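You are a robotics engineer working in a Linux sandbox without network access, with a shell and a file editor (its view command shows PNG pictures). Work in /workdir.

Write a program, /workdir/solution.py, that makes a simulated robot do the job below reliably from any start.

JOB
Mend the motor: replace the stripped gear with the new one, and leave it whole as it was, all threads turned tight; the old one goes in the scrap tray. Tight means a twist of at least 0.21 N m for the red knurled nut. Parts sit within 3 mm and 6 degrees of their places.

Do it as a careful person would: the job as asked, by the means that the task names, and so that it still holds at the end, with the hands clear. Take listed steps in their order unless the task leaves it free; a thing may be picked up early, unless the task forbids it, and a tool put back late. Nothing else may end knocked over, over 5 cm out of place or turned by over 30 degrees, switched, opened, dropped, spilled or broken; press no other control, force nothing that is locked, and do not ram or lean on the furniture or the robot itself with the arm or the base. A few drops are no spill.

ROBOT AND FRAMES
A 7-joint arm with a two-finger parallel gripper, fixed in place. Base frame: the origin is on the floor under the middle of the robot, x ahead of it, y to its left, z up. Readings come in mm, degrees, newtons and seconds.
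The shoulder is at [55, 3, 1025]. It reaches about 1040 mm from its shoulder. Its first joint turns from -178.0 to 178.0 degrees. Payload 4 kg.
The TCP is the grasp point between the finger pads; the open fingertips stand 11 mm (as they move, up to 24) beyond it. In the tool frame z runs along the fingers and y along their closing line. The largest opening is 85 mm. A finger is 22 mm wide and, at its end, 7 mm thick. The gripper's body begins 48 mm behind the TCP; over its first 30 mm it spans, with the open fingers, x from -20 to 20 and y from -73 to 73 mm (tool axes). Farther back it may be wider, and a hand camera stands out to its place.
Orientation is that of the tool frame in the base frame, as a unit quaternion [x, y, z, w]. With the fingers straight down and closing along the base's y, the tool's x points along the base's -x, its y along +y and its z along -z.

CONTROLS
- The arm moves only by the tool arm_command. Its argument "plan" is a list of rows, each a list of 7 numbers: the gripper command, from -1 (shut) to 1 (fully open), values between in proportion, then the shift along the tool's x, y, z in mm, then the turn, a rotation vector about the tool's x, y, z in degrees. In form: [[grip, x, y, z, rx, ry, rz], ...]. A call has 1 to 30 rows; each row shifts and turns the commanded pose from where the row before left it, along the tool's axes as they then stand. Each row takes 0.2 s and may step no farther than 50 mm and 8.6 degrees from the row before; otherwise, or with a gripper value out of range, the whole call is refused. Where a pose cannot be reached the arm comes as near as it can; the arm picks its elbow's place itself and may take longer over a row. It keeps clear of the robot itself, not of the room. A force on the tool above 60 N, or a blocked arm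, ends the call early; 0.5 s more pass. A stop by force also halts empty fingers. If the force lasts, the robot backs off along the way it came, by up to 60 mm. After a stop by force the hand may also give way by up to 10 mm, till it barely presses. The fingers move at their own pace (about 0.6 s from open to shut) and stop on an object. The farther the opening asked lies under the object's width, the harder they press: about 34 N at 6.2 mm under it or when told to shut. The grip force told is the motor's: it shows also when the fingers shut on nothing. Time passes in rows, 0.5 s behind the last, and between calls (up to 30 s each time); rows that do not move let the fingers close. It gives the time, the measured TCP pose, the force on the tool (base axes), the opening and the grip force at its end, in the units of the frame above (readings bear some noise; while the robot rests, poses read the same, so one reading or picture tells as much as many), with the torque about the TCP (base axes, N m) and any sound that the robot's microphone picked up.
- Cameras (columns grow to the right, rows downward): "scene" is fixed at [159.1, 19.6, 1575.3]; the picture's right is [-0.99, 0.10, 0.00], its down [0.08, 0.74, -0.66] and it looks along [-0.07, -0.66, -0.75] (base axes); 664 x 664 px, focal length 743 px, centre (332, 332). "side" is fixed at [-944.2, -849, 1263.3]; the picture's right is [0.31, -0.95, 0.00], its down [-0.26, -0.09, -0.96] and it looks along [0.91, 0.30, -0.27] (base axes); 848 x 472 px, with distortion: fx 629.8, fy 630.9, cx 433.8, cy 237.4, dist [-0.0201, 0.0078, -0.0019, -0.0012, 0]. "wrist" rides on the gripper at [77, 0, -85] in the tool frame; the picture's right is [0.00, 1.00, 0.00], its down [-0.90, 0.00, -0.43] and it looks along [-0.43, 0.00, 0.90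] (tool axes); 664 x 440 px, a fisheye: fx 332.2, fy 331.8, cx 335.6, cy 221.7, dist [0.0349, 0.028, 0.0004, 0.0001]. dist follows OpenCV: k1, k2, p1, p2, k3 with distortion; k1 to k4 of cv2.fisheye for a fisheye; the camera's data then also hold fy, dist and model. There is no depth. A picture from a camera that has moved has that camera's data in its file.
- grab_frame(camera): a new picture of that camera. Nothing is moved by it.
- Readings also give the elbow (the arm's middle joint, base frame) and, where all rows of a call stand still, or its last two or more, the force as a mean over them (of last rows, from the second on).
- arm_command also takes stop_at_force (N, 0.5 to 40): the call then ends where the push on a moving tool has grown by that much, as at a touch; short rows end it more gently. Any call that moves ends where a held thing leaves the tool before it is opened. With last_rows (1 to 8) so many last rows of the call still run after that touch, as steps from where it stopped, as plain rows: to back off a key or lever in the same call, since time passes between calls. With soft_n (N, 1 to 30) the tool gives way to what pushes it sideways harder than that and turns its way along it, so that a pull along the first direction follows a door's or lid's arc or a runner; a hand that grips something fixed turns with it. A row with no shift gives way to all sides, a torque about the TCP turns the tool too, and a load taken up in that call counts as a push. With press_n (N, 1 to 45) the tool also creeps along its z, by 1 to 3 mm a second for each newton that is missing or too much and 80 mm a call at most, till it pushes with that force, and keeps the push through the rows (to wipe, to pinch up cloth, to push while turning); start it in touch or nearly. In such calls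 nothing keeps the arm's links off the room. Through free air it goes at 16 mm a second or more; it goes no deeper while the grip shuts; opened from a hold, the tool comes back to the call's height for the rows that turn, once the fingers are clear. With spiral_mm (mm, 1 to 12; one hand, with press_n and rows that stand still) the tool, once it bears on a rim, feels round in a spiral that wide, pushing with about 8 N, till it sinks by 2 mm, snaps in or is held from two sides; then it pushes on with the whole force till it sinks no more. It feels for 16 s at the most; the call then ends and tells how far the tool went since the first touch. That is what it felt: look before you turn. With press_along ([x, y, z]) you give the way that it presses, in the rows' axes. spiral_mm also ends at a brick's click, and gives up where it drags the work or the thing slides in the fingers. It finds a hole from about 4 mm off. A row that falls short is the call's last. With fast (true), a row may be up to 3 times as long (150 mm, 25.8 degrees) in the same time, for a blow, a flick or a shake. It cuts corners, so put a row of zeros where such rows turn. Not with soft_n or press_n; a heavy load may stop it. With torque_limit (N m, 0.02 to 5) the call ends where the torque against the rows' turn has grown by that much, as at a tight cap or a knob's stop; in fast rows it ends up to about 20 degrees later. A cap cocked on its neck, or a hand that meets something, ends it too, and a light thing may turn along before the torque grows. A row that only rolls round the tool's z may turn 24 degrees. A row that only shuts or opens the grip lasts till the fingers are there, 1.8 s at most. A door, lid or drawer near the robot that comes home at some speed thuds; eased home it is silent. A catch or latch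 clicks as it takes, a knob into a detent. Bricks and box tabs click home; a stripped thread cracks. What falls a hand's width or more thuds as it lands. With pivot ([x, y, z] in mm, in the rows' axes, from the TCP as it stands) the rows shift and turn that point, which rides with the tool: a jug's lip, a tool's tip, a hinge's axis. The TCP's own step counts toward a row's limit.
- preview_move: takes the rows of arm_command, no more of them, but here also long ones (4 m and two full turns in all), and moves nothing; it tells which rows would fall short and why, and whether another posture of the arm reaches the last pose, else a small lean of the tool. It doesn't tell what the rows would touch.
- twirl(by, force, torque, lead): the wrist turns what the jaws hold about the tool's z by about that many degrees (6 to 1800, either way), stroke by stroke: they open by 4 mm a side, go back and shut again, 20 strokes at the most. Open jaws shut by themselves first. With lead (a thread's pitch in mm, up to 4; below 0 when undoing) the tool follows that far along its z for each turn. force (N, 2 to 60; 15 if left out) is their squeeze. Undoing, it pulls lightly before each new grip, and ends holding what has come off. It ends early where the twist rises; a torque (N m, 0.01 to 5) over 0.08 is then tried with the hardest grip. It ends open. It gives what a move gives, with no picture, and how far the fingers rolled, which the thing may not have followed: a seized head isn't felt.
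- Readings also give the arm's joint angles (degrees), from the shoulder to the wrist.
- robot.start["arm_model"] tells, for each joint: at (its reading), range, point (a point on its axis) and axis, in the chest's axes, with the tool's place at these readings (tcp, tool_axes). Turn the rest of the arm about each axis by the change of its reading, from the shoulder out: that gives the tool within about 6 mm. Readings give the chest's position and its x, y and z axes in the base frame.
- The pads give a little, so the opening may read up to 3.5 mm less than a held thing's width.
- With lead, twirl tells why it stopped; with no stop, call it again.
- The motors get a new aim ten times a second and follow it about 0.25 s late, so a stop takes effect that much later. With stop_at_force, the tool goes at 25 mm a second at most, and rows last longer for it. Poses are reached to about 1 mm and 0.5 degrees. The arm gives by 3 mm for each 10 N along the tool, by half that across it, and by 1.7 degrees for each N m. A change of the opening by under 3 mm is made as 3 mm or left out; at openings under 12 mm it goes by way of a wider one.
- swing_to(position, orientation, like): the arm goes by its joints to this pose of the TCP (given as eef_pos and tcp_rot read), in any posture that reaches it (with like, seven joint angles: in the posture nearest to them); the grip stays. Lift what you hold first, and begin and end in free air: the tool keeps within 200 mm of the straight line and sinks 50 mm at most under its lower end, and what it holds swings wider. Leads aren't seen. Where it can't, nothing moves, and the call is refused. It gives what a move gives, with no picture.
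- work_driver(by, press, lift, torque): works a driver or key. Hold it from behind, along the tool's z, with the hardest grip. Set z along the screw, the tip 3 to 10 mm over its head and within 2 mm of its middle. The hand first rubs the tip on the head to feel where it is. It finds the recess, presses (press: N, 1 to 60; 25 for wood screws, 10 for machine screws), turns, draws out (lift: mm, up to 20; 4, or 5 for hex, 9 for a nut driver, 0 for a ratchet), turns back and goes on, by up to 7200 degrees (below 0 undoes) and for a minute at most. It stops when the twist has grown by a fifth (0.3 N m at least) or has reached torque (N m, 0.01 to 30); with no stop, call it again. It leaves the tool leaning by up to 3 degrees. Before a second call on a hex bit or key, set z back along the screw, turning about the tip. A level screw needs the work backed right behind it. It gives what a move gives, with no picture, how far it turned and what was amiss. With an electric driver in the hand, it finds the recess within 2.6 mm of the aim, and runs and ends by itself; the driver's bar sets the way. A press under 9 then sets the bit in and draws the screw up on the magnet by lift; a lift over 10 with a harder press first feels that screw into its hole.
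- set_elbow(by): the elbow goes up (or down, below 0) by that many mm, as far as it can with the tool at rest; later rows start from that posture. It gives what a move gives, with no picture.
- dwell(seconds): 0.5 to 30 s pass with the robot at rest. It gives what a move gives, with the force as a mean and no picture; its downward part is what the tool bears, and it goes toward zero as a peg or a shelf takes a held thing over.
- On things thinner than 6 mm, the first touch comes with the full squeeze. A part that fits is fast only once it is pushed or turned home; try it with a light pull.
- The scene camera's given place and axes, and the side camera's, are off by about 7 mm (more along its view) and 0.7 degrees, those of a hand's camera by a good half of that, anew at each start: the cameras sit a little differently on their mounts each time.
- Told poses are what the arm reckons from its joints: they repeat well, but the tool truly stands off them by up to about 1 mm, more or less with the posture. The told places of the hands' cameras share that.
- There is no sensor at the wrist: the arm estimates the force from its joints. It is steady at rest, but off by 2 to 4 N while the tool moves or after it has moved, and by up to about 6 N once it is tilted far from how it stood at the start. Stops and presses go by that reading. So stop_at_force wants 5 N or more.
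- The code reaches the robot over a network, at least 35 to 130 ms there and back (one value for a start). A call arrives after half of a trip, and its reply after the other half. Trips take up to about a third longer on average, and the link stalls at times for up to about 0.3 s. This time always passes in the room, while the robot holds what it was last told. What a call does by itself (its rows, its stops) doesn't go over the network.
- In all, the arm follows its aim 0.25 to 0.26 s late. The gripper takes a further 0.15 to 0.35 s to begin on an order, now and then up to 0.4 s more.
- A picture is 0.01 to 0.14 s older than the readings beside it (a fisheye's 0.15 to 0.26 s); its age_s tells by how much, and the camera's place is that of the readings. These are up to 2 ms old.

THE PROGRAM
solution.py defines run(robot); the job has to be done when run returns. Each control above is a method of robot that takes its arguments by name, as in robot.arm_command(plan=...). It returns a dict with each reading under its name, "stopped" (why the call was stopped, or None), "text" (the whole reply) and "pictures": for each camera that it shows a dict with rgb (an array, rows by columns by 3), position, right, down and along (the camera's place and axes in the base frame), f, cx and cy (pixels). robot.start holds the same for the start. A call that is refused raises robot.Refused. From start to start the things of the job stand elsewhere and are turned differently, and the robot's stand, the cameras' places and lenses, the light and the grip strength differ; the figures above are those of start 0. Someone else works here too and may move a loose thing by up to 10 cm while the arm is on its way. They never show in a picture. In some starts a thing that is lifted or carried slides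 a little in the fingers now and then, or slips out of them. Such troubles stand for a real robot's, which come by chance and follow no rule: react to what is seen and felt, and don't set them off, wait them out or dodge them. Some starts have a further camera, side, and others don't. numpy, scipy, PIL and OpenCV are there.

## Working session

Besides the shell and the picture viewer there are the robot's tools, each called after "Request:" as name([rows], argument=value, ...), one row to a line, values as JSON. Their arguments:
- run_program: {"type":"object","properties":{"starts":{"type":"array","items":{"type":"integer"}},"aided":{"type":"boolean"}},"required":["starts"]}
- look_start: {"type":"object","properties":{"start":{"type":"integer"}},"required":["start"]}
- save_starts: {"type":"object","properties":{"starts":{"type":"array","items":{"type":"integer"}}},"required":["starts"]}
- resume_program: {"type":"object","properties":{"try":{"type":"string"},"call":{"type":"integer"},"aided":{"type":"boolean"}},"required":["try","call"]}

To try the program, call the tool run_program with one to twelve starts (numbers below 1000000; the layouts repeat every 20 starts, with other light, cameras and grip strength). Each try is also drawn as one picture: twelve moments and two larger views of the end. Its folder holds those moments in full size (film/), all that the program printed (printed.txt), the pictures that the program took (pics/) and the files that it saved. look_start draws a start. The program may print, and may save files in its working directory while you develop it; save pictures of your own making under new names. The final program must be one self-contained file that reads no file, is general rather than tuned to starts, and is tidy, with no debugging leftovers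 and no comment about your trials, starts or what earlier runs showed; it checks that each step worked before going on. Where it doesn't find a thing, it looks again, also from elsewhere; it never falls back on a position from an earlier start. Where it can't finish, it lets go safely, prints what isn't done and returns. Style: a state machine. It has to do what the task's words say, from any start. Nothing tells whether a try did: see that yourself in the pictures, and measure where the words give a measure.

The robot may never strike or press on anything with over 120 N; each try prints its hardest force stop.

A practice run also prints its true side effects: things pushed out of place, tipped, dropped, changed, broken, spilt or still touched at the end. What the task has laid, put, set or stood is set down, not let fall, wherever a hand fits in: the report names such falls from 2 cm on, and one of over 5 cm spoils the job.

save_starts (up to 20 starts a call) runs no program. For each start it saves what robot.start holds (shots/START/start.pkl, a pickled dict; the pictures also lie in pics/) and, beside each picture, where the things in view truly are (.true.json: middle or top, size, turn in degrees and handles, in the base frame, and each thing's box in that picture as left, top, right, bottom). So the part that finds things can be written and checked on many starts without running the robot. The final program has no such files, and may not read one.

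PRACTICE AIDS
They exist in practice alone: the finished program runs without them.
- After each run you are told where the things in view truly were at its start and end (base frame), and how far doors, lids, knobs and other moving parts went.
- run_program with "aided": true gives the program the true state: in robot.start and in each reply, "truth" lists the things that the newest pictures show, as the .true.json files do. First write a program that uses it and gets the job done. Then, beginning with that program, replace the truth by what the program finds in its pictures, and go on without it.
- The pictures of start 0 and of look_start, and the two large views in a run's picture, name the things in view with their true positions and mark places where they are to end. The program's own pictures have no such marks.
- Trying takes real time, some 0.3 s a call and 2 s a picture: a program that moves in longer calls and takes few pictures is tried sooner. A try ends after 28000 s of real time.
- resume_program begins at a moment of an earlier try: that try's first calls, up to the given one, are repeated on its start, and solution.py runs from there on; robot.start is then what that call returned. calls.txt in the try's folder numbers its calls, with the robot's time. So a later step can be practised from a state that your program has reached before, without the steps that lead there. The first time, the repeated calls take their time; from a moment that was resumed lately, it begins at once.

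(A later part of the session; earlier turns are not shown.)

```bash
cd /workdir; cat src/b_arm.py
```

```text
# ---------------------------------------------------------------- the arm

class Trouble(Exception):
    """A step didn't work as it should."""


def attitude(heading, lean=0.0):
    """The tool's axes with the fingers down, or leaning out towards the heading."""
    return spin(heading) @ np.diag([1.0, -1.0, -1.0]) @ Rotation.from_euler('y', lean, degrees=True).as_matrix()


def fingertip(opening):
    """How far the fingertips stand beyond the TCP; they swing on links."""
    return math.sqrt(57.15 ** 2 - (opening / 2 - 4.9) ** 2) - 32.65


def hand_points(opening):
    """Points on the hull of the hand, its camera and the wrist, in the tool frame."""
    half, tip = opening / 2, fingertip(opening)
    layers = [(11, half + 8, tip), (14, half + 18, tip - 25), (20, min(half + 36, 73), tip - 45), (20, 73, -78)]
    points = [[i * x, j * y, z] for x, y, z in layers for i in (-1, 0, 1) for j in (-1, -0.75, 0.75, 1)]
    points += [[x, y, -66] for x in (60, 80, 100) for y in (-20, 0, 20)]
    for radius, z in ((40, -78), (42, -110), (47, -140), (47, -175), (47, -210)):
        points += list(radius * towards(np.arange(0, 360, 30.0)) + z * UP)
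    return np.array(points, float)


class Arm:
    """Moves in absolute terms. Rows add up on the commanded pose, so that pose (the aim) is kept here too."""
    WRIST_REACH, WRIST_TO_TCP = 712.0, 309.5
    ROLL_LIMIT = 170.0

    def __init__(self, robot):
        self.robot = robot
        self.shoulder = np.array(robot.start['chest position']) + [*robot.start['arm_model']['point'][0][:2], 0]
        self.holding, self.held_width = None, 0.0
        self.read(robot.start)
        self.opening = self.width
        self.aim_at_rest()

    def read(self, reply):
        self.position = np.array(reply['eef_pos'], float)
        self.axes = Rotation.from_quat(reply['tcp_rot']).as_matrix()
        self.width, self.joints = reply['width'], reply['joint angles']
        return reply['stopped'] or ''

    def aim_at_rest(self):
        self.aim, self.aim_axes = self.position.copy(), self.axes.copy()

    def azimuth(self, point):
        return bearing(point - self.shoulder)

    @property
    def heading(self):
        """The aimed heading, counted on through full turns as the wrist's last joint goes."""
        middle = self.azimuth(self.aim) + self.joints[6]
        return middle + wrap(bearing(self.aim_axes[:, 1]) + 90 - middle)

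    @property
    def lean(self):
        return math.degrees(math.asin(self.aim_axes[:, 2] @ towards(self.heading)))

    @property
    def tangled(self):
        """Whether the elbow has wandered far to the side, or the wrist has flipped."""
        return abs(self.joints[2]) > 60 or abs(self.joints[4]) > 90 or self.joints[5] < 0

    def unwound(self, heading, position):
        """Of the headings that are whole turns apart, the nearest within the wrist's range at that position."""
        choices = [h for h in heading + 360.0 * np.arange(-3, 4)
                   if abs(h - self.azimuth(position)) < self.ROLL_LIMIT + 20]
        return min(choices, key=lambda h: abs(h - self.heading))

    def reaches(self, position, heading=0.0, lean=0.0):
        wrist = position - self.WRIST_TO_TCP * attitude(heading, lean)[:, 2]
        return np.linalg.norm(wrist - self.shoulder) < self.WRIST_REACH and apart(position, self.shoulder) > 250

    def within_reach(self, position, heading, lean=0.0):
        """That position, or the first one on the way from there to the shoulder that the arm reaches."""
        inward = -towards(self.azimuth(position))
        return next((position + k * inward for k in range(0, 300, 5)
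                     if self.reaches(position + k * inward, heading, lean)), position)

    def run(self, rows, **guard):
        """Run rows of shift and turn at the present opening. Tells whether the guard stopped them."""
        grip = float(np.clip(self.opening / 42.5 - 1, -1, 1))
        for first in range(0, len(rows), 30):
            plan, start = [[grip, *map(float, row)] for row in rows[first:first + 30]], self.aim
            stopped = self.read(self.robot.arm_command(plan=plan, **guard))
            for row in plan:
                self.aim = self.aim + self.aim_axes @ row[1:4]
                self.aim_axes = self.aim_axes @ Rotation.from_rotvec(row[4:], degrees=True).as_matrix()
            touched = "row's line" in stopped and 'stop_at_force' in guard
            if touched:
                way = self.aim - start
                self.aim = start + way * ((self.position - start) @ way) / (way @ way)
            elif stopped:
                self.aim_at_rest()
            if self.holding and self.width < 0.7 * self.held_width:
                lost, self.holding = self.holding, None
                raise Trouble(f'the {lost.name} slipped out of the fingers')
            if touched or (stopped and 'torque_limit' in guard):
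                return True
            if stopped:
                raise Trouble(stopped)
        return False

    def move(self, position, heading=None, lean=None, step=45.0, **guard):
        """Go straight to a pose, turning the way that keeps the wrist within its range."""
        old_heading, old_lean = self.heading, self.lean
        heading = old_heading if heading is None else self.unwound(heading, position)
        lean = old_lean if lean is None else lean
        askew = Rotation.from_matrix(attitude(old_heading, old_lean).T @ self.aim_axes).as_rotvec(degrees=True)
        turn = math.hypot(heading - old_heading, lean - old_lean) + np.linalg.norm(askew)
        count = max(1, math.ceil(np.linalg.norm(position - self.aim) / step), math.ceil(turn / 8))
        rows, axes = [], self.aim_axes
        for share in np.arange(1, count + 1) / count:
            then = (attitude(old_heading + share * (heading - old_heading), old_lean + share * (lean - old_lean))
                    @ Rotation.from_rotvec((1 - share) * askew, degrees=True).as_matrix())
            rows.append([*axes.T @ (position - self.aim) / count,
                         *Rotation.from_matrix(axes.T @ then).as_rotvec(degrees=True)])
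            axes = then
        if self.run(rows, **guard):
            return True
        if np.linalg.norm(self.position - position) > 12:
            self.aim_at_rest()
            raise Trouble('the arm fell short of its aim')
        return False

    def cross(self, position, heading, lean):
        """Go over to a pose. For a wide turn the tool stands upright, as a leaning one swings the wrist far."""
        if abs(self.unwound(heading, position) - self.heading) > 45:
            if abs(self.lean) > 5:
                self.move(self.within_reach(self.aim, 0.0), lean=0.0)
            if lean:
                self.move(self.within_reach(position, 0.0), heading, 0.0)
        self.move(position, heading, lean)

    def swing(self, position):
        """Go by the joints to a position in free air, with the elbow up and the wrist amid its range."""
        azimuth = self.azimuth(position)
        self.read(self.robot.swing_to(position=position.tolist(), like=[azimuth, 30, 0, 70, 0, 80, 0],
                                      orientation=Rotation.from_matrix(attitude(azimuth)).as_quat().tolist()))
        self.aim_at_rest()

    def rise(self, z, step=45.0):
        if self.aim[2] < z - 0.1:
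            self.move(at_height(self.aim, z), step=step)

    def lower(self, z, force=8.0, step=3.0):
        """Go straight down until something is touched. Tells whether it was."""
        return self.move(at_height(self.aim, z), step=step, stop_at_force=force)

    def settle(self, position):
        """Take out what friction leaves between the aimed and the true position."""
        for _ in range(3):
            if abs(self.position - position).max() < 0.35:
                break
            self.aim = self.aim + 0.8 * (self.position - self.aim)
            self.move(position)

    def grip(self, opening):
        self.opening = opening
        self.run([[0] * 6])

    def hold(self, part):
        self.holding, self.held_width = part, self.width

    def release(self, opening):
        self.holding = None
        self.grip(opening)

    def roll(self, angle, rise=0.0, step=23.9, **guard):
        """Turn anticlockwise, seen from above, about the fingers."""
        count = max(1, math.ceil(abs(angle) / step))
        return self.run([[0, 0, -rise / count, 0, 0, -angle / count]] * count, **guard)

    def tug(self):
        """Pull lightly on what is gripped. Tells whether it comes along; if not, the pull is taken back."""
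        aim, z = self.aim, self.position[2]
        self.move(at_height(aim, z + 7), step=3.0)
        if self.position[2] > z + 2.5:
            return True
        self.move(aim)
        return False

    def tighten(self, torque):
        """Screw down what stands between the fingers. Tells whether the twist rose to that torque."""
        stopped = self.read(self.robot.twirl(by=720, force=15, torque=torque, lead=THREAD_PITCH))
        self.aim_at_rest()
        self.opening = self.width
        return 'torque' in stopped

    def photograph(self, camera):
        self.read(self.robot.dwell(seconds=0.5))
        return self.robot.grab_frame(camera=camera)['pictures'][camera]
```

```bash
cd /workdir; wc src/c_job.py; sed -n 1,400p src/c_job.py
```

```text
  657  3740 31935 src/c_job.py


# ---------------------------------------------------------------- the job

class Place(Enum):
    MOTOR = 'on the motor'
    MAT = 'on the mat'
    TRAY = 'in the scrap tray'
    ASTRAY = 'astray'


class State(Enum):
    FIND_MOTOR = auto()
    SURVEY = auto()
    LOCATE = auto()
    APPROACH = auto()
    GRASP = auto()
    UNSCREW = auto()
    PARK = auto()
    SCRAP = auto()
    INSTALL = auto()
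    SCREW = auto()
    TIGHTEN = auto()
    RECOVER = auto()
    END = auto()


GEARS = (OLD_GEAR, NEW_GEAR)
STEPS = ((NUT, Place.MAT), (SLEEVE, Place.MAT), (PLATE, Place.MAT), (OLD_GEAR, Place.TRAY),
         (NEW_GEAR, Place.MOTOR), (PLATE, Place.MOTOR), (SLEEVE, Place.MOTOR), (NUT, Place.MOTOR),
         (OLD_GEAR, Place.TRAY))

TRAVEL = 173.0          # TCP above the mat, for looking and for the empty hand
HEADROOM = 9.0          # of a carried part over what it passes
CLOSE_LOOK = 55.0       # TCP above a grasp for the last look
STROKE = 239.0          # of the wrist, per grip on the nut
TIGHT = 0.35            # N m: the 0.21 asked for, and a margin for the error of the arm's estimate
TIP_UP = 70.0           # a lying part is turned so far; when let go, it settles on its face
LEANS = (0, 12, 19, 26, 33, -12, -20)       # of the hand, for reach or for room
RIGHTING_LEANS = (-25, -15, 45)
TRIES_PER_STEP = 20
# Corrections to try when a part doesn't go on: along the heading, across it, and of its turn.
NUDGES = ((0, 0, 0), (0, 0, 0), (1.5, 0, 2.5), (-1.5, 0, -2.5), (0, 1.5, 5), (0, -1.5, -5), (3, 0, 0), (-3, 0, 0))


def peg_top(part):
    return PIN_TOP if part in GEARS else AXLE_TOP


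@dataclass
class Way:
    """The pose in which a part is taken, and how near the hand then comes to other things."""
    tcp: np.ndarray
    heading: float
    lean: float = 0.0
    clearance: float = 0.0
    righting: bool = False  # whether a lying part can be stood up from this grip


@dataclass
class Grip:
    """How a part sits in the fingers: its underside's middle in the tool frame, and its turn from the heading."""
    offset: np.ndarray
    yaw: float = 0.0
    depth: float = 0.0      # how much higher its apparent size puts it
    lean: float = 0.0       # of the tool, at which it is to be set down
    clear: bool = False     # whether a picture showed it well


class Mender:
    """The state machine. A step ends only when LOCATE sees its part where the step wants it."""

    def __init__(self, robot):
        self.robot, self.arm = robot, Arm(robot)
        self.mount = np.zeros(6)
        self.motor = self.bench = self.view = self.front = self.nut_touch = self.way = self.grip = None
        self.steps, self.tries, self.redone = list(STEPS), 0, False
        self.last = {}              # where each thing was last seen or put
        self.blocked = []           # headings at which the fingers didn't get at the present part
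        self.turn_to_go = 0.0       # of the nut, down to where it was tight
        self.nut_tight = self.gear_set_down = False

    def run(self):
        state = State.FIND_MOTOR
        while state is not State.END:
            try:
                state = getattr(self, state.name.lower())()
            except (Trouble, self.robot.Refused) as trouble:
                print(f'{state.name}: {trouble}')
                state = self.again(State.RECOVER)
        self.finish()

    def again(self, state):
        """Count a try at the present step, and give up after too many."""
        self.tries += 1
        return state if self.tries < TRIES_PER_STEP else State.END

    # ------------------------------------------------------------ looking

    @property
    def part(self):
        return self.steps[0][0]

    @property
    def goal(self):
        return self.steps[0][1]

    @property
    def foot(self):
        return self.motor.position

    def above(self, point, height=TRAVEL):
        return at_height(point, self.foot[2] + height)

    def seat(self, part):
        """Where a part belongs on the motor."""
        peg = self.foot + (PIN_CIRCLE * towards(self.front) if part in GEARS else 0)
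        return Sighting(peg + part.seat * UP, self.front)

    def travel(self, position, heading, lean=0.0):
        """Go up to the travel height, then over to a position at least as high."""
        self.arm.rise(self.foot[2] + TRAVEL)
        self.arm.cross(self.arm.within_reach(position, heading, lean), heading, lean)

    def carry(self, tcp, heading, lean=0.0):
        """Take the held part over to where `tcp` is, no higher than what it passes demands."""
        arm = self.arm
        nearest = apart(np.linspace(arm.aim, tcp, 40), self.foot).min()
        top = AXLE_TOP if nearest < 65 or lean or abs(arm.lean) > 5 else PIN_TOP if nearest < 125 else TRAY.height
        self.lift(top, step=20)
        arm.cross(at_height(tcp, arm.aim[2]), heading, lean)

    def lift(self, top, step):
        """Raise the held part until it clears that height."""
        self.arm.rise(self.foot[2] + top + HEADROOM + np.linalg.norm(self.grip.offset), step)

    def porch(self):
        """A place before the motor by way of which a gear passes the axle and the other gears."""
        return at_height(self.foot + 80 * towards(self.front), self.arm.aim[2])

    def others(self, part):
        """The last sightings of all loose things but one."""
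        return {thing: seen for thing, seen in self.last.items() if thing is not part}

    def look(self):
        """A wrist picture. One from high enough also brings the map of the mat up to date."""
        arm, view = self.arm, View(self.arm.photograph('wrist'), self.mount)
        if self.bench and arm.position[2] > self.foot[2] + TRAVEL - 20:
            held = arm.holding and (arm.position + arm.axes @ self.grip.offset + 8 * UP, arm.holding.radius + 6)
            self.bench.update(view, held)
        return view

    def look_from(self, position, heading, lean=0.0):
        self.travel(position, heading, lean)
        return self.look()

    def lookouts(self):
        """Poses from which the mat is seen: before the motor, behind it, and to either side."""
        near = self.motor.yaw + 90 * round((bearing(self.arm.shoulder - self.foot) - self.motor.yaw) / 90)
        ahead, aside = towards(near), towards(near + 90)
        return [(self.above(self.foot + 90 * ahead, 295), near, 0.0),
                (self.above(self.foot + 20 * ahead, 240), near + 180, 15.0),
                (self.above(self.foot + 40 * ahead + 110 * aside, 270), near + 135, 10.0),
                (self.above(self.foot + 40 * ahead - 110 * aside, 270), near - 135, 10.0),
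                (self.above(self.foot + 150 * ahead - 150 * aside, 295), near, 0.0)]

    def on_mat(self, view, thing, centre, half):
        """What a view shows of a thing standing on or by the mat round `centre`, the likeliest first."""
        seen = spot([view], thing, self.above(centre, 0), half, self.bench.near_mat)
        seen = [s for s in seen if apart(s.position, self.foot) > BODY_RADIUS + 5]
        return sorted(seen, key=lambda s: apart(s.position, centre) / 1000 - s.score)

    def confirm(self, thing, guess):
        """Follow a guess from the travel height until a look from right above agrees with it."""
        for _ in range(4):
            way = self.plan(thing, guess)
            self.view = self.look_from(self.above(way.tcp), way.heading, way.lean)
            seen = self.on_mat(self.view, thing, guess.position, 140)
            if not seen:
                return None
            guess, shift = seen[0], apart(seen[0].position, guess.position)
            if shift < 10:
                return guess
        return None

    def on_peg(self, part):
        """The part on its axle or pin, at whatever height, or None."""
        seat, shape = self.seat(part), ON_MOTOR.get(part, part)
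        view = self.look_from(self.above(self.foot + 30 * towards(self.front)), self.front)
        tries = [seek([view], shape, replace(seat, position=seat.position + z * UP), 1.5, any_turn=True)
                 for z in np.arange(0, peg_top(part) - part.seat + 2, 3.0)]
        seen = fit([view], shape, max(tries, key=lambda s: s.score), 1.5)
        ray, miss = (seen.position - view.eye), (seat.position - seen.position)[:2]
        on_line = seen.position + ray * (miss @ ray[:2]) / (ray[:2] @ ray[:2])
        if not matches(view, shape, seen) or apart(on_line, seat.position) > 2.5:
            return None
        return replace(seen, position=at_height(seat.position, max(on_line[2], seat.position[2])))

    def astray(self, part, centre):
        """A part that rests on or against something, from two views that fix its height."""
        turn = -math.copysign(70, wrap(self.front - self.arm.azimuth(self.foot)))
        views = [self.look_from(self.above(centre, TRAVEL + 25), self.front + k * turn) for k in (0, 1)]
        taken = [self.foot + PIN_CIRCLE * towards(self.front + a) for a in (120, 240)] * (part is NEW_GEAR)
        taken += [seen.position for thing, seen in self.others(part).items()
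                  if thing is not TRAY and apart(seen.position, self.foot) > BODY_RADIUS]
        found = [seen for z in range(0, int(AXLE_TOP) + 8, 8)
                 for seen in spot(views, part, self.above(centre, z), 120, self.bench.near_mat, free_height=True)]
        found = [seen for seen in found or self.patches(views, part, centre)
                 if all(apart(seen.position, place) > 12 for place in taken)]
        return replace(max(found, key=lambda seen: seen.score), askew=True) if found else None

    def patches(self, views, part, centre):
        """Where a round part that leans too steeply for its outline to fit shows by its colour alone."""
        if part not in LYING:
            return []
        found = [replace(blob, position=blob.position - part.height / 2 * UP) for z in range(10, 32, 3)
                 for blob in blobs(views, LYING[part], self.above(centre, z), 120, allowed=self.bench.was_free)
                 if blob.score > 0.14 and apart(blob.position, self.foot) > BODY_RADIUS + 5]
        if TRAY in self.last and part is not OLD_GEAR:      # the tray's corners shine like the bright parts
            return [seen for seen in found if not within(seen.position, self.last[TRAY], 50, 60)]
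        return found

    def find(self, thing):
        """Look where the thing last was, then over the whole mat, then on and against other things."""
        last = self.last.get(thing)
        centre = last.position if last else self.foot
        if last and apart(centre, self.foot) < BODY_RADIUS + 5:
            seen = self.on_peg(thing)
        else:
            seen = last and self.confirm(thing, last)
        for pose in self.lookouts():
            if not seen:
                guesses = self.on_mat(self.look_from(*pose), thing, centre, 400)
                seen = next(filter(None, (self.confirm(thing, guess) for guess in guesses[:2])), None)
        for place in (centre, self.foot)[:1 + (apart(centre, self.foot) > 40)]:
            if not seen and thing is not TRAY:
                seen = self.astray(thing, place)
        if not seen:
            self.tries += 3     # a whole search counts as several tries
            raise Trouble(f'the {thing.name} is nowhere to be seen')
        self.remember(thing, seen)
        return seen

    def remember(self, thing, seen):
        """Keep a sighting; of the turns that look alike, take the one nearest to the turn it had."""
        if thing.period and thing in self.last:
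            seen.yaw = self.last[thing].yaw + wrap(seen.yaw - self.last[thing].yaw, thing.period)
        self.last[thing] = seen

    def pegged(self, part, seen):
        """Whether a part is threaded on its axle or pin, at whatever height."""
        return apart(seen.position, self.seat(part).position) < 3

    def place_of(self, part, seen):
        if self.pegged(part, seen):
            seated = seen.position[2] < self.seat(part).position[2] + 3.5
            aligned = not part.period or abs(wrap(seen.yaw - self.front, part.period)) < 5
            return Place.MOTOR if seated and aligned else Place.ASTRAY
        if seen.position[2] > self.foot[2] + 1:
            return Place.ASTRAY
        for tray in spot([self.view], TRAY, seen.position, 160):
            if within(seen.position, tray, 42, 52):
                self.last[TRAY] = tray
                self.last[part] = replace(seen, position=self.view.slide(seen.position, self.foot[2] + TRAY_FLOOR))
                return Place.TRAY
        return Place.MAT

    def see_in_hand(self, expected):
        """Measure how the held part sits in the fingers, taking its height in them to be as expected."""
        arm, view = self.arm, self.look()
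        shape = IN_HAND.get(self.part, self.part)
        nearest_arm = arm.heading + wrap(expected.yaw, PLATE.period)
        seen = fit([view], shape, Sighting(arm.position + arm.axes @ expected.offset, nearest_arm), 9)
        if seen.score < shape.good_fit:
            return replace(expected, clear=False)
        depth = fit([view], shape, seen, 1.5, free_height=True).position[2] - seen.position[2]
        yaw = expected.yaw + seen.yaw - nearest_arm if shape.period else 0.0
        return Grip((seen.position - arm.position) @ arm.axes, yaw, depth, clear=True)

    # ------------------------------------------------------------ planning

    def plan(self, thing, seen):
        """The best way to take a loose thing, or to put the old gear in the tray."""
        part = OLD_GEAR if thing is TRAY else thing
        gauge = self.bench.clearance_gauge(self.others(thing), seen.position, thing.radius)
        hull, azimuth = hand_points(part.width + 14), self.arm.azimuth(seen.position)
        wanted = self.stroke_start(-1) if part is NUT and self.goal is Place.MOTOR else self.front

        def way(heading, lean, righting=False):
            axes = attitude(heading, lean)
            if righting:
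                tips = seen.position + part.width / 2 * UP + 4.5 * axes[:, 2]
            else:
                tips = seen.position + (part.tip_gap + 11 * abs(axes[2, 0])) * UP
            tcp = tips - fingertip(part.width) * axes[:, 2]
            return Way(tcp, heading, lean, gauge(tcp + hull @ axes.T), righting)

        def cost(way):
            return (1000 * (not self.arm.reaches(self.above(way.tcp), way.heading, way.lean))
                    + max(0, abs(wrap(way.heading - azimuth)) - self.arm.ROLL_LIMIT)
                    + 40 * sum(abs(wrap(way.heading - other, 180)) < 20 for other in self.blocked)
                    - 6 * min(way.clearance, 12) + 0.05 * abs(wrap(way.heading - wanted))
                    + (max(way.lean, 0) if way.righting else 70 * seen.lying + (20 + abs(way.lean)) * bool(way.lean)))

        headings = seen.yaw + np.arange(0, 360, thing.period) if thing.period else wanted + np.arange(0, 360, 15)
        ways = [way(heading, lean) for heading in headings for lean in LEANS]
        if seen.lying:
            ways += [way(seen.yaw + turn, lean, True) for turn in (0, 180) for lean in RIGHTING_LEANS]
        return min(ways, key=cost)

    def plan_on_peg(self, part, seen):
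        tip_gap = -1.5 if part is OLD_GEAR else part.tip_gap
        heading = self.front + (wrap(seen.yaw - self.front, part.period) if part.period else 0)
        if part is NUT:
            heading = self.stroke_start(-1 if self.goal is Place.MOTOR else 1)
        return Way(seen.position + (tip_gap + fingertip(part.width)) * UP, heading)

    def stroke_start(self, sense):
        """The heading from which a stroke on the nut goes anticlockwise (1) or clockwise (-1)."""
        return self.arm.azimuth(self.foot) - sense * STROKE / 2

    def parking_spot(self, part, heading, lean):
        """A place near the motor's front where the part and the hand have room, and the upright hand reaches."""
        places = grid(self.foot, 260, 10).reshape(-1, 3)
        room = self.bench.room(places)
        cost = apart(places, self.foot + 110 * towards(self.front)) + 8 * np.maximum(0, part.radius + 32 - room)
        hull = hand_points(part.width + 14) @ attitude(heading, lean).T + fingertip(part.width) * UP
        gauge = self.bench.clearance_gauge(self.others(part))
        for index in np.argsort(cost):
            place = places[index]
            if (room[index] > part.radius + 8 and self.arm.reaches(self.above(place, TRAVEL + 30))
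                    and self.arm.reaches(self.above(place), heading, lean) and gauge(place + hull) > 12):
                return place
        raise Trouble('there is no free place on the mat')

    # ------------------------------------------------------------ states

    def find_motor(self):
        """Look for the motor from where the arm stands, then with the arm swung aside."""
        arm = self.arm
        home, height = arm.azimuth(arm.position), max(arm.position[2], BENCH_HEIGHTS[-1] + 260)
        for swing in (None, 45, -45, -90, 90):
            if swing is not None:
                arm.move(at_height(arm.shoulder + 400 * towards(home + swing), height), home + swing + 150, 0.0)
            for camera in ('scene', 'wrist'):
                rough = spot_motor(View(arm.photograph(camera), np.zeros(6)), arm.shoulder, 900, BENCH_HEIGHTS)
                if rough:
                    self.motor = rough
                    self.motor = spot_motor(self.look_from(*self.lookouts()[0]), rough.position, 150, BENCH_HEIGHTS)
                if self.motor:
                    return State.SURVEY
        raise Trouble('the motor is nowhere to be seen')

    def survey(self):
        """Fix the motor's pose and the camera's mount from several sides and by touch; map the mat."""
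        def refine(known_height=False):
            self.motor = calibrate(views, self.motor, self.mount, known_height)
            if not self.motor:
                raise Trouble('the views of the motor disagree')

        self.mount[:] = 0
        views = [self.look_from(*pose) for pose in self.lookouts()[:2]]
        refine()
        near = self.lookouts()[0][1]
        turn = -math.copysign(90, wrap(near - self.arm.azimuth(self.foot)))
        views += [self.look_from(self.above(self.foot, TRAVEL - 5), near + k * turn) for k in (2, 1, 0)]
        refine()
        self.front = spot_stripped_gear(views, self.foot)
        if self.front is None:
            raise Trouble('no stripped gear is to be seen on the motor')
        self.nut_touch = self.touch_nut()
        self.motor.position[2] = self.nut_touch - NUT.seat - NUT.height
        refine(known_height=True)
        self.last = {part: self.seat(part) for part in (NUT, SLEEVE, PLATE, OLD_GEAR)}
        plate = fit(views[2:], PLATE, self.seat(PLATE), 1.5)
        self.front = plate.yaw if abs(plate.yaw - self.front) < 6 else self.front
        self.bench = Bench(self.motor)
        for view in views:
            self.bench.update(view)
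        for thing in (NEW_GEAR, TRAY):
            seen = [s for view in views for s in self.on_mat(view, thing, self.foot, 350)]
            if seen:
                self.last[thing] = max(seen, key=lambda s: s.score)
        return State.LOCATE

    def touch_nut(self):
        """The height of the nut's top, felt with the shut fingers."""
        top = self.foot[2] + NUT.seat + NUT.height + fingertip(10)
        self.arm.rise(top + 14)
        self.arm.opening = 0
        self.arm.move(at_height(self.foot, top + 14), self.front, 0.0)
        if not self.arm.lower(top - 16, force=6, step=2):
            raise Trouble('the nut was not felt')
        z = self.arm.position[2] - fingertip(10)
        self.arm.rise(top + 14)
        return z

    def locate(self):
        """Find the present step's part, and go on to the next step if it is where it should be."""
        part, goal = self.steps[0]
```

```bash
cd /workdir; sed -n '401,$p' src/c_job.py
```

```text
        if self.arm.tangled:
            self.untangle()
        self.arm.opening = 70
        if self.place_of(part, self.find(part)) is goal and self.finished():
            print(f'the {part.name} is {goal.value}')
            self.steps, self.tries, self.blocked = self.steps[1:], 0, []
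            return State.LOCATE if self.steps else State.END
        if goal is Place.TRAY:
            self.gear_set_down = False
            self.find(TRAY)
        return self.again(State.APPROACH)

    def untangle(self):
        """Bring the arm back to an easy posture, high over the free side of the bench."""
        position = self.lookouts()[0][0]
        self.arm.rise(position[2])
        self.arm.swing(position)

    def finished(self):
        """A nut in its place has yet to be tight; a gear that fell into the tray is laid anew if there is room."""
        if self.goal is Place.TRAY:
            return self.gear_set_down or self.tries > 5 or self.plan(OLD_GEAR, self.last[OLD_GEAR]).clearance < 0
        return self.nut_tight or self.steps[0] != (NUT, Place.MOTOR)

    def approach(self):
        """Go above the part. At one on the mat, take a last look from close by."""
        arm, part, seen = self.arm, self.part, self.last[self.part]
        pegged, seat = self.pegged(part, seen), self.seat(part).position
        if pegged and seen.position[2] < seat[2] + 3.5:
            seen.position = seat
        way = self.way = self.plan_on_peg(part, seen) if pegged else self.plan(part, seen)
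        arm.opening = part.width + (11 if pegged else 14)
        self.travel(self.above(way.tcp), way.heading, way.lean)
        if seen.askew or seen.position[2] > self.foot[2] + TRAY_FLOOR + 1:
            return State.GRASP
        arm.move(way.tcp + CLOSE_LOOK * UP)
        closer = [s for s in spot([self.look()], part, seen.position, 60) if apart(s.position, seen.position) < 12]
        if not closer:
            self.remember(part, self.astray(part, seen.position) or replace(self.find(part), askew=True))
            return self.again(State.APPROACH)
        self.remember(part, closer[0])
        period = 180 if way.righting else part.period
        turn = wrap(closer[0].yaw - seen.yaw, period) if period else 0.0
        if closer[0].lying != seen.lying or abs(turn) > 15:
            return self.again(State.APPROACH)
        way.tcp, way.heading = way.tcp + closer[0].position - seen.position, way.heading + turn
        arm.move(way.tcp + 25 * UP, way.heading)
        return State.GRASP

    def grasp(self):
        """Take the part. Only a plain, square grip will do for putting it in its place; else it is parked first."""
        arm, part, seen, way = self.arm, self.part, self.last[self.part], self.way
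        pegged = self.pegged(part, seen)
        short = arm.position[2] - way.tcp[2] if arm.lower(way.tcp[2], force=12, step=5) else 0.0
        height = part.width if seen.lying and not way.righting else part.height
        if short > height - part.tip_gap - 4.5:
            self.blocked.append(way.heading)
            raise Trouble(f'the fingers were stopped above the {part.name}')
        arm.settle(way.tcp + (short + 1.5) * (short > 1) * UP)
        arm.grip(0)
        if arm.width < 2 * AXLE_RADIUS + 0.5:
            raise Trouble(f'the fingers missed the {part.name}')
        square = abs(arm.width - part.width) < 3 and short < 3 and not seen.lying
        yaw = wrap(seen.yaw - way.heading) if part.period else 0.0
        self.grip = Grip((seen.position - arm.position) @ arm.axes, yaw, lean=way.lean)
        if way.righting:
            self.grip.lean -= math.copysign(TIP_UP, way.lean)
            self.grip.offset += part.width / 2 * UP @ arm.axes - 12 * UP @ attitude(0, self.grip.lean)
        if pegged and part is NUT:
            return State.SCREW if self.goal is Place.MOTOR else State.UNSCREW
        arm.hold(part)
        if pegged:
            self.lift(peg_top(part), step=6)
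            if part in GEARS:
                arm.move(self.porch())
        if self.goal is Place.TRAY and square:
            return State.SCRAP
        if self.goal is Place.MOTOR and square and not (pegged or seen.askew or way.lean):
            self.grip = self.see_in_hand(self.grip)
            if self.grip.clear or self.tries > 2:
                return State.INSTALL
        return State.PARK

    def unscrew(self):
        """Turn the nut stroke by stroke, until a light pull takes it off."""
        arm, self.nut_tight = self.arm, False
        for _ in range(18):
            arm.grip(0)
            arm.roll(STROKE, rise=THREAD_PITCH * STROKE / 360)
            self.turn_to_go += STROKE
            if arm.tug():
                arm.hold(NUT)
                self.lift(AXLE_TOP, step=10)
                return State.PARK
            arm.grip(NUT.width + 11)
            arm.roll(-STROKE)
        raise Trouble('the nut does not come off')

    def set_down(self, place, heading, lean):
        """Carry the held part to a place and lower it until it stands; let go and draw back."""
        arm, part = self.arm, self.arm.holding
        tcp = place - attitude(heading, lean) @ self.grip.offset
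        self.carry(tcp, heading, lean)
        arm.move(tcp + 28 * UP)
        if not arm.lower(tcp[2] - 15, force=6):
            raise Trouble(f'nothing was felt under the {part.name}')
        if arm.position[2] > tcp[2] + 15:
            raise Trouble(f'something is in the way of the {part.name}')
        self.last[part] = Sighting(place, arm.heading + self.grip.yaw)
        arm.release(max(arm.width, part.width) + 10)
        arm.rise(arm.aim[2] + 25, step=13)

    def park(self):
        """Set the held part down on the mat; a hand that leans far does so sideways, where the wrist is free."""
        arm, part = self.arm, self.arm.holding
        heading, lean = self.front - self.grip.yaw, self.grip.lean
        if lean > max(LEANS):
            outward = arm.azimuth(self.foot)
            heading = outward + math.copysign(80, arm.heading - outward)
        elif lean > 0 or (part is NUT and not lean):
            heading = arm.heading
        self.set_down(self.parking_spot(part, heading, lean), heading, lean)
        return State.LOCATE

    def scrap(self):
        tray = self.last[TRAY]
        way = self.plan(TRAY, tray)
        self.set_down(tray.position + TRAY_FLOOR * UP, way.heading, way.lean)
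        self.gear_set_down = True
        return State.LOCATE

    def install(self):
        """Put the held part on its axle or pin; one that has slid in the fingers is set down and taken anew."""
        arm, part, seat = self.arm, self.part, self.seat(self.part).position
        heading = arm.heading if part is NUT else self.front - self.grip.yaw
        self.carry(self.porch() if part in GEARS else seat, heading)
        before, now = self.grip, self.see_in_hand(self.grip)
        slid = before.clear and (not now.clear or np.linalg.norm(now.offset - before.offset) > 1.2
                                 or abs(now.depth - before.depth) > 3)
        if slid and self.tries < 6:
            print(f'the {part.name} has slid in the fingers')
            return State.PARK
        heading = heading if part is NUT else self.front - now.yaw
        tcp, peg = seat - attitude(heading) @ now.offset, peg_top(part) - part.seat
        arm.move(at_height(tcp, arm.aim[2]), heading)
        if arm.lower(tcp[2] + peg + 4, step=5):
            return State.PARK
        arm.settle(tcp + (peg + 4) * UP)
        return self.start_thread(tcp[2] + peg) if part is NUT else self.slide_home(tcp, heading, peg)

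    def slide_home(self, tcp, heading, peg):
        """Lower the held part the length of its peg, to where the TCP is at `tcp`; nudge it where it catches."""
        arm, part = self.arm, self.part
        for along, across, turn in NUDGES:
            threaded = arm.position[2] < tcp[2] + peg - 5
            if threaded:
                arm.move(arm.aim, heading + turn)
            else:
                arm.move(at_height(tcp + spin(heading) @ [along, across, 0], arm.aim[2]), heading)
            arm.lower(tcp[2] - 3, force=12 if threaded else 8)
            short = arm.position[2] - tcp[2]
            if short < 1.8:
                break
            arm.rise(arm.aim[2] + 3)
        if short > (4 if part is PLATE else 10):
            self.lift(peg_top(part), step=6)
            return State.PARK
        self.last[part] = self.seat(part)
        arm.release(part.width + 10)
        arm.rise(arm.aim[2] + 20, step=10)
        return State.LOCATE

    def start_thread(self, z):
        """Press the nut lightly on the axle's end, where the TCP is at height z, and turn it until it holds."""
        arm = self.arm
        if not arm.lower(z - 12, force=6, step=2):
            raise Trouble('the axle was not felt under the nut')
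        arm.roll(self.stroke_start(-1) - arm.heading)
        arm.move(arm.aim - 2.5 * UP)
        cocked = arm.roll(-STROKE, rise=-THREAD_PITCH * STROKE / 360, torque_limit=TIGHT)
        if cocked:
            arm.roll(self.stroke_start(-1) - arm.heading)
        if arm.tug():
            return State.PARK
        self.last[NUT] = self.seat(NUT)
        self.turn_to_go -= STROKE
        arm.release(NUT.width + 11)
        arm.roll(self.stroke_start(-1) - arm.heading)
        return State.SCREW

    def screw(self):
        """Run the nut down in long strokes until it is near its seat."""
        arm = self.arm
        while self.turn_to_go > 2 * STROKE:
            arm.grip(0)
            resisted = arm.roll(-STROKE, rise=-THREAD_PITCH * STROKE / 360, torque_limit=TIGHT)
            self.turn_to_go = 0 if resisted else self.turn_to_go - STROKE
            arm.grip(NUT.width + 11)
            arm.roll(self.stroke_start(-1) - arm.heading)
        return State.TIGHTEN

    def tighten(self):
        """Tighten the nut, feel that it resists, and that it stands as low as it did at first."""
        arm = self.arm
        for _ in range(5):
            if arm.tighten(TIGHT):
                arm.grip(0)
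                self.nut_tight = arm.roll(-14, step=1.0, torque_limit=0.3)
                arm.grip(NUT.width + 11)
            if self.nut_tight:
                break
        self.turn_to_go = 0.0
        if not self.nut_tight:
            raise Trouble('the nut does not get tight')
        if self.touch_nut() > self.nut_touch + 1.5:
            print('the nut stands too high')
            self.nut_tight = False
            if self.redone:
                return State.END
            self.steps, self.tries, self.redone = list(STEPS), 0, True
        return State.LOCATE

    def recover(self):
        """Get the hand free; set down what it still holds."""
        arm = self.arm
        if self.bench is None:
            arm.rise(arm.aim[2] + 30)
            self.motor = None
            return State.FIND_MOTOR
        if arm.holding:
            arm.rise(self.foot[2] + TRAVEL, step=20)
            self.look()
            return State.PARK
        if arm.opening == 0:
            self.last[self.part] = Sighting(self.above(arm.position, 0), self.last[self.part].yaw)
            arm.grip(self.part.width + 10)
        arm.rise(self.foot[2] + TRAVEL, step=20)
        return State.LOCATE

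    def finish(self):
        """Set down what is still held, take the hand clear, and say how things stand."""
        arm = self.arm
        for action in (lambda: arm.holding and self.park(),
                       lambda: arm.opening == 0 and not arm.holding and arm.grip(50),
                       lambda: self.bench and arm.rise(self.foot[2] + TRAVEL + 25)):
            try:
                action()
            except (Trouble, self.robot.Refused) as trouble:
                print(trouble)
        for part, goal in dict(self.steps).items():
            print(f'NOT DONE: the {part.name} is not known to be {goal.value}' + (' and tight' if part is NUT else ''))
        if not self.steps:
            print('The motor is mended: new gear in, nut tight, stripped gear in the scrap tray.')


def run(robot):
    Mender(robot).run()
```

```bash
cd /workdir; ls runs/017_start54; cat runs/017_start54/printed.txt | tail -20; grep -n -i -E "touch|tight|torque" runs/017_start54/log.txt | head -40; cat dev/lg.sh
```

```text
calls.txt
film
film.png
log.txt
p002.pkl
p005.pkl
p008.pkl
p012.pkl
p015.pkl
p019.pkl
p023.pkl
p030.pkl
p098.pkl
p101.pkl
p117.pkl
p120.pkl
p134.pkl
p137.pkl
p140.pkl
p157.pkl
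p160.pkl
p164.pkl
p170.pkl
p174.pkl
p184.pkl
p187.pkl
p191.pkl
p199.pkl
p203.pkl
p216.pkl
p219.pkl
p223.pkl
p226.pkl
p231.pkl
p235.pkl
p239.pkl
p242.pkl
p245.pkl
p249.pkl
p257.pkl
p261.pkl
p274.pkl
p278.pkl
p282.pkl
p290.pkl
p294.pkl
p340.pkl
p343.pkl
pics
printed.txt
s026.pkl
s093.pkl
s098.pkl
s113.pkl
s117.pkl
s130.pkl
s134.pkl
s153.pkl
s157.pkl
s180.pkl
s184.pkl
s212.pkl
s242.pkl
s270.pkl
s274.pkl
s336.pkl
s340.pkl
solution.py
344 The motor is mended: new gear in, nut tight, stripped gear in the scrap tray.
22: > touch_nut () -> 865.7 
396:STATE tighten ('red nut', 'MOTOR') tries 1 cpu 24
397:   329 twi 0 G 570.1 [425.8, -538.2, 874.2] F [1.3, -0.9, -1.2] Tz -0.13 w 46.5 j -19 17 76 28 the twist at the wrist rose to the torque asked for  fingers rolled: 498.0
399:   331 arm 14 G 572.5 [425.8, -538.1, 874.1] F [0.2, -0.8, -0.1] Tz -0.23 w 30.4 j -19 16 76 27 stopped in row 3: the torque grew by the amount asked; the c 
405: > touch_nut () -> 865.6 
421:PRINT The motor is mended: new gear in, nut tight, stripped gear in the scrap tray.
#!/bin/bash
# lg.sh run from to [nocalls]
awk -v a=$2 -v b=$3 -v q=$4 '{ if ($1 ~ /^[0-9]+$/) n=$1+0; if (n>=a && n<=b && !(q && $1 ~ /^[0-9]+$/ && $2 != "PIC" && $0 !~ /stopped/)) print }' /workdir/runs/$1/log.txt | sed -E 's/ Tz -?[0-9.]+//; s/stopped in row/stop/; s/the force on the tool changed by as much/FORCE/' | cut -c1-210
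```

```bash
cd /workdir; cat runs/017_start53/printed.txt | tail -20; grep -n -E "^(==|STATE|--)" runs/017_start53/log.txt | head -5; head -c 1500 runs/017_start53/log.txt
```

```text
377 The motor is mended: new gear in, nut tight, stripped gear in the scrap tray.
1:STATE find_motor ('red nut', 'MAT') tries 0 cpu 0
5:STATE survey ('red nut', 'MAT') tries 0 cpu 3
24:STATE locate ('red nut', 'MAT') tries 0 cpu 8
30:STATE approach ('red nut', 'MAT') tries 1 cpu 8
32:STATE grasp ('red nut', 'MAT') tries 1 cpu 8
STATE find_motor ('red nut', 'MAT') tries 0 cpu 0
   2 PIC scene
   3 arm 6  4.8 [175.9, -435.0, 1040.1] F [1.6, -0.1, 1.4] Tz -0.05 w 85.3 j 13 -5 77 -146  
   5 PIC wrist
STATE survey ('red nut', 'MAT') tries 0 cpu 3
   6 arm 1  8.2 [187.3, -445.0, 1054.8] F [0.3, 0.1, -1.0] Tz -0.01 w 85.3 j 13 -5 81 -146  
   8 PIC wrist
   9 arm 23  14.9 [237.0, -494.5, 1000.1] F [1.2, -1.0, -1.7] Tz 0.11 w 85.3 j -28 16 78 14  
   10 arm 2  15.9 [237.3, -494.6, 1000.1] F [1.4, -1.4, -1.1] Tz 0.0 w 85.3 j -32 9 56 19  
   12 PIC wrist
   13 arm 3  18.9 [249.7, -503.5, 911.5] F [1.7, -0.3, 0.9] Tz 0.01 w 85.3 j -24 17 66 12  
   15 PIC wrist
   16 arm 1  21.1 [249.6, -503.2, 916.5] F [0.5, -0.3, 0.3] Tz -0.06 w 85.3 j -24 17 66 12  
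   17 arm 12  24.1 [249.5, -503.4, 911.9] F [0.2, -0.9, 0.2] Tz 0.06 w 85.3 j -2 1 64 -67  
   19 PIC wrist
   20 arm 1  26.2 [250.1, -503.3, 916.8] F [1.1, 0.0, -0.5] Tz -0.05 w 85.3 j -2 1 64 -66  
   21 arm 12  29.2 [249.6, -503.5, 912.0] F [1.5, -0.7, 0.4] Tz 0.1 w 85.3 j 20 -13 65 -146  
   23 PIC wrist
   24 arm 1  33.3 [249.8, -503.8, 908.6] F [1.7, -0.1, 1.1] Tz 0.03 w 0.0 j 20 -13 64 -146  
   25 arm 15 G 36.3 [249.4, -503.2, 890.5] F [0.9, 0.3, 1.2] Tz 0.08 w 0.0 j 20 -14 62 -146 stopped in row 12: the force on the tool changed by as much  
   26 arm 1  37.1 [249.5, -502.9, 907.3] F [0.7, -0.7, 0.6] Tz 0.0 w 0.0 j 21 -14 64 -146  
 > touch_nut () -> 866.0 
CAL S([249.5, -503.5, 741.5] y135.2 s20.00) [0.07, -6.69, -0.25, -0.4, 0.48, -0.23] front 135.2
```

```bash
cd /workdir; grep -n -E "^(STATE|PRINT)" runs/017_start53/log.txt | cut -c1-120; sed -n '390,421p' runs/017_start54/log.txt | cut -c1-220; sed -n '/STATE tighten/,$p' runs/017_start53/log.txt | head -12 | cut -c1-220
```

```text
1:STATE find_motor ('red nut', 'MAT') tries 0 cpu 0
5:STATE survey ('red nut', 'MAT') tries 0 cpu 3
24:STATE locate ('red nut', 'MAT') tries 0 cpu 8
30:STATE approach ('red nut', 'MAT') tries 1 cpu 8
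32:STATE grasp ('red nut', 'MAT') tries 1 cpu 8
35:STATE unscrew ('red nut', 'MAT') tries 1 cpu 8
94:STATE park ('red nut', 'MAT') tries 1 cpu 8
101:STATE locate ('red nut', 'MAT') tries 1 cpu 8
110:PRINT the red nut is on the mat
111:STATE locate ('brass sleeve', 'MAT') tries 0 cpu 8
117:STATE approach ('brass sleeve', 'MAT') tries 1 cpu 9
119:STATE grasp ('brass sleeve', 'MAT') tries 1 cpu 9
123:STATE park ('brass sleeve', 'MAT') tries 1 cpu 9
130:STATE locate ('brass sleeve', 'MAT') tries 1 cpu 9
137:PRINT the brass sleeve is on the mat
138:STATE locate ('retaining plate', 'MAT') tries 0 cpu 9
143:STATE approach ('retaining plate', 'MAT') tries 1 cpu 9
145:STATE grasp ('retaining plate', 'MAT') tries 1 cpu 9
150:STATE park ('retaining plate', 'MAT') tries 1 cpu 9
157:STATE locate ('retaining plate', 'MAT') tries 1 cpu 9
164:PRINT the retaining plate is on the mat
165:STATE locate ('stripped gear', 'TRAY') tries 0 cpu 10
174:STATE approach ('stripped gear', 'TRAY') tries 1 cpu 10
176:STATE grasp ('stripped gear', 'TRAY') tries 1 cpu 10
184:STATE scrap ('stripped gear', 'TRAY') tries 1 cpu 10
191:STATE locate ('stripped gear', 'TRAY') tries 1 cpu 10
198:PRINT the stripped gear is in the scrap tray
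199:STATE locate ('new gear', 'MOTOR') tries 0 cpu 11
205:STATE approach ('new gear', 'MOTOR') tries 1 cpu 11
211:STATE grasp ('new gear', 'MOTOR') tries 1 cpu 11
219:STATE install ('new gear', 'MOTOR') tries 1 cpu 11
231:STATE locate ('new gear', 'MOTOR') tries 1 cpu 11
237:PRINT the new gear is on the motor
238:STATE locate ('retaining plate', 'MOTOR') tries 0 cpu 12
244:STATE approach ('retaining plate', 'MOTOR') tries 1 cpu 12
250:STATE grasp ('retaining plate', 'MOTOR') tries 1 cpu 12
258:STATE install ('retaining plate', 'MOTOR') tries 1 cpu 12
272:STATE locate ('retaining plate', 'MOTOR') tries 1 cpu 13
297:PRINT the retaining plate is on the motor
298:STATE locate ('brass sleeve', 'MOTOR') tries 0 cpu 22
326:STATE approach ('brass sleeve', 'MOTOR') tries 1 cpu 24
332:STATE grasp ('brass sleeve', 'MOTOR') tries 1 cpu 24
340:STATE install ('brass sleeve', 'MOTOR') tries 1 cpu 24
353:STATE locate ('brass sleeve', 'MOTOR') tries 1 cpu 24
359:PRINT the brass sleeve is on the motor
360:STATE locate ('red nut', 'MOTOR') tries 0 cpu 24
367:STATE approach ('red nut', 'MOTOR') tries 1 cpu 24
373:STATE grasp ('red nut', 'MOTOR') tries 1 cpu 24
381:STATE install ('red nut', 'MOTOR') tries 1 cpu 25
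399:STATE screw ('red nut', 'MOTOR') tries 1 cpu 25
428:STATE tighten ('red nut', 'MOTOR') tries 1 cpu 25
438:STATE locate ('red nut', 'MOTOR') tries 1 cpu 25
444:PRINT the red nut is on the motor
445:STATE locate ('stripped gear', 'TRAY') tries 0 cpu 25
451:PRINT the stripped gear is in the scrap tray
453:PRINT The motor is mended: new gear in, nut tight, stripped gear in the scrap tray.
   323 arm 1  509.6 [425.2, -539.2, 878.5] F [1.1, -0.2, 0.5] Tz -0.03 w 42.5 j 54 -45 84 -99  
   324 arm 11  514.0 [424.8, -539.1, 878.2] F [1.8, -1.2, 0.2] Tz -0.09 w 42.5 j -52 45 84 100  
   325 arm 1  515.8 [425.4, -539.2, 878.2] F [2.1, -1.8, 0.2] Tz -0.08 w 30.7 j -52 45 84 100  
   326 arm 10 G 520.0 [426.7, -538.0, 877.0] F [-0.5, 1.0, 0.2] Tz -0.05 w 30.4 j 55 -47 84 -98  
   327 arm 1  521.1 [424.7, -538.9, 877.1] F [-0.2, -0.8, -0.1] Tz 0.04 w 42.5 j 55 -46 85 -98  
   328 arm 11  525.4 [425.1, -538.4, 876.7] F [0.9, -0.7, 0.1] Tz -0.02 w 42.5 j -58 50 85 98  
STATE tighten ('red nut', 'MOTOR') tries 1 cpu 24
   329 twi 0 G 570.1 [425.8, -538.2, 874.2] F [1.3, -0.9, -1.2] Tz -0.13 w 46.5 j -19 17 76 28 the twist at the wrist rose to the torque asked for  fingers rolled: 498.0
   330 arm 1  571.3 [425.9, -538.2, 874.2] F [1.5, -1.5, -1.1] Tz -0.17 w 30.4 j -19 17 76 28  
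   331 arm 14 G 572.5 [425.8, -538.1, 874.1] F [0.2, -0.8, -0.1] Tz -0.23 w 30.4 j -19 16 76 27 stopped in row 3: the torque grew by the amount asked; the c 
   332 arm 1  573.7 [425.9, -538.2, 874.3] F [0.9, -1.0, -0.8] Tz -0.1 w 42.5 j -19 16 76 27  
   333 arm 1  574.5 [425.3, -537.4, 903.9] F [0.7, -1.3, -1.1] Tz -0.03 w 42.5 j -19 16 80 28  
   334 arm 26  580.3 [426.3, -537.8, 905.3] F [0.9, -1.1, 0.6] Tz -0.06 w 0.0 j 21 -17 80 -160  
   335 arm 15 G 583.1 [425.7, -538.5, 890.1] F [-0.2, -1.5, 1.1] Tz -0.01 w 0.0 j 21 -18 79 -160 stopped in row 11: the force on the tool changed by as much  
   336 arm 1  583.9 [425.2, -538.1, 903.9] F [1.2, -1.6, -0.1] Tz -0.04 w 0.0 j 21 -17 80 -160  
 > touch_nut () -> 865.6 
STATE locate ('red nut', 'MOTOR') tries 1 cpu 24
   337 arm 1  585.2 [425.1, -537.5, 914.0] F [1.4, -1.0, -0.9] Tz 0.05 w 70.1 j 21 -17 82 -160  
   338 arm 1  586.0 [404.3, -517.1, 914.1] F [1.9, -0.9, 0.1] Tz -0.02 w 70.1 j 21 -17 77 -158  
   340 PIC wrist
 > on_peg (red nut) -> S([425.4, -537.8, 850.7] y135.4 s0.94) TRUE ([426.0, -538.0, 851.5], -155.0, 0)
 > place_of (red nut, S([425.4, -537.8, 850.7] y135.4 s0.94)) -> Place.MOTOR TRUE ([426.0, -538.0, 851.5], -155.0, 0)
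PRINT the red nut is on the motor
STATE locate ('stripped gear', 'TRAY') tries 0 cpu 24
 > plan (stripped gear, S([552.8, -438.6, 745.2] y0.0 s1.00)) -> Way([552.8, -438.6, 769.4] h165 l0 c7) TRUE ([554.0, -439.0, 745.5], -135.0, 0)
   341 arm 4  588.7 [552.0, -438.1, 914.1] F [1.1, 0.2, 0.0] Tz 0.0 w 70.1 j 16 -13 84 -146  
   343 PIC wrist
 > confirm (stripped gear, S([552.8, -438.6, 745.2] y0.0 s1.00)) -> S([553.9, -439.0, 741.2] y0.0 s1.00) TRUE ([554.0, -439.0, 745.5], -135.0, 0)
 > place_of (stripped gear, S([553.9, -439.0, 741.2] y0.0 s1.00)) -> Place.TRAY TRUE ([554.0, -439.0, 745.5], -135.0, 0)
PRINT the stripped gear is in the scrap tray
   344 arm 1  591.0 [552.3, -437.4, 939.0] F [1.4, 0.1, -0.8] Tz 0.01 w 70.1 j 17 -14 87 -147  
PRINT The motor is mended: new gear in, nut tight, stripped gear in the scrap tray.
STATE tighten ('red nut', 'MOTOR') tries 1 cpu 25
   362 twi 0 G 611.4 [249.4, -503.0, 876.0] F [1.5, -0.6, -0.2] Tz 0.06 w 45.5 j -2 2 59 -83 the twist at the wrist rose to the torque asked for  fingers rolled: 247.0
   363 arm 1  613.2 [249.4, -503.0, 876.0] F [2.0, -1.7, -0.2] Tz 0.02 w 30.4 j -2 2 59 -83  
   364 arm 14 G 614.3 [249.5, -503.0, 876.0] F [2.2, -1.3, -1.0] Tz -0.12 w 30.4 j -2 2 59 -84 stopped in row 3: the torque grew by the amount asked; the c 
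   365 arm 1  615.5 [249.4, -503.0, 876.1] F [1.8, -0.7, -0.4] Tz 0.11 w 42.4 j -2 2 59 -84  
   366 arm 1  616.4 [249.3, -502.7, 904.5] F [0.4, -1.6, 0.1] Tz 0.06 w 42.4 j -2 1 63 -83  
   367 arm 10  619.0 [249.2, -502.7, 904.2] F [1.3, 0.1, 1.1] Tz -0.06 w 0.0 j 18 -12 63 -146  
   368 arm 15 G 621.8 [249.0, -502.5, 890.4] F [1.8, -0.7, 0.7] Tz 0.09 w 0.0 j 16 -11 61 -146 stopped in row 11: the force on the tool changed by as much  
   369 arm 1  622.6 [249.1, -502.5, 904.9] F [0.5, -1.1, -0.7] Tz -0.03 w 0.0 j 16 -11 63 -146  
 > touch_nut () -> 865.9 
STATE locate ('red nut', 'MOTOR') tries 1 cpu 25
   370 arm 1  624.0 [249.4, -502.6, 914.8] F [0.7, -1.5, -0.9] Tz 0.0 w 70.5 j 17 -11 65 -146  
```

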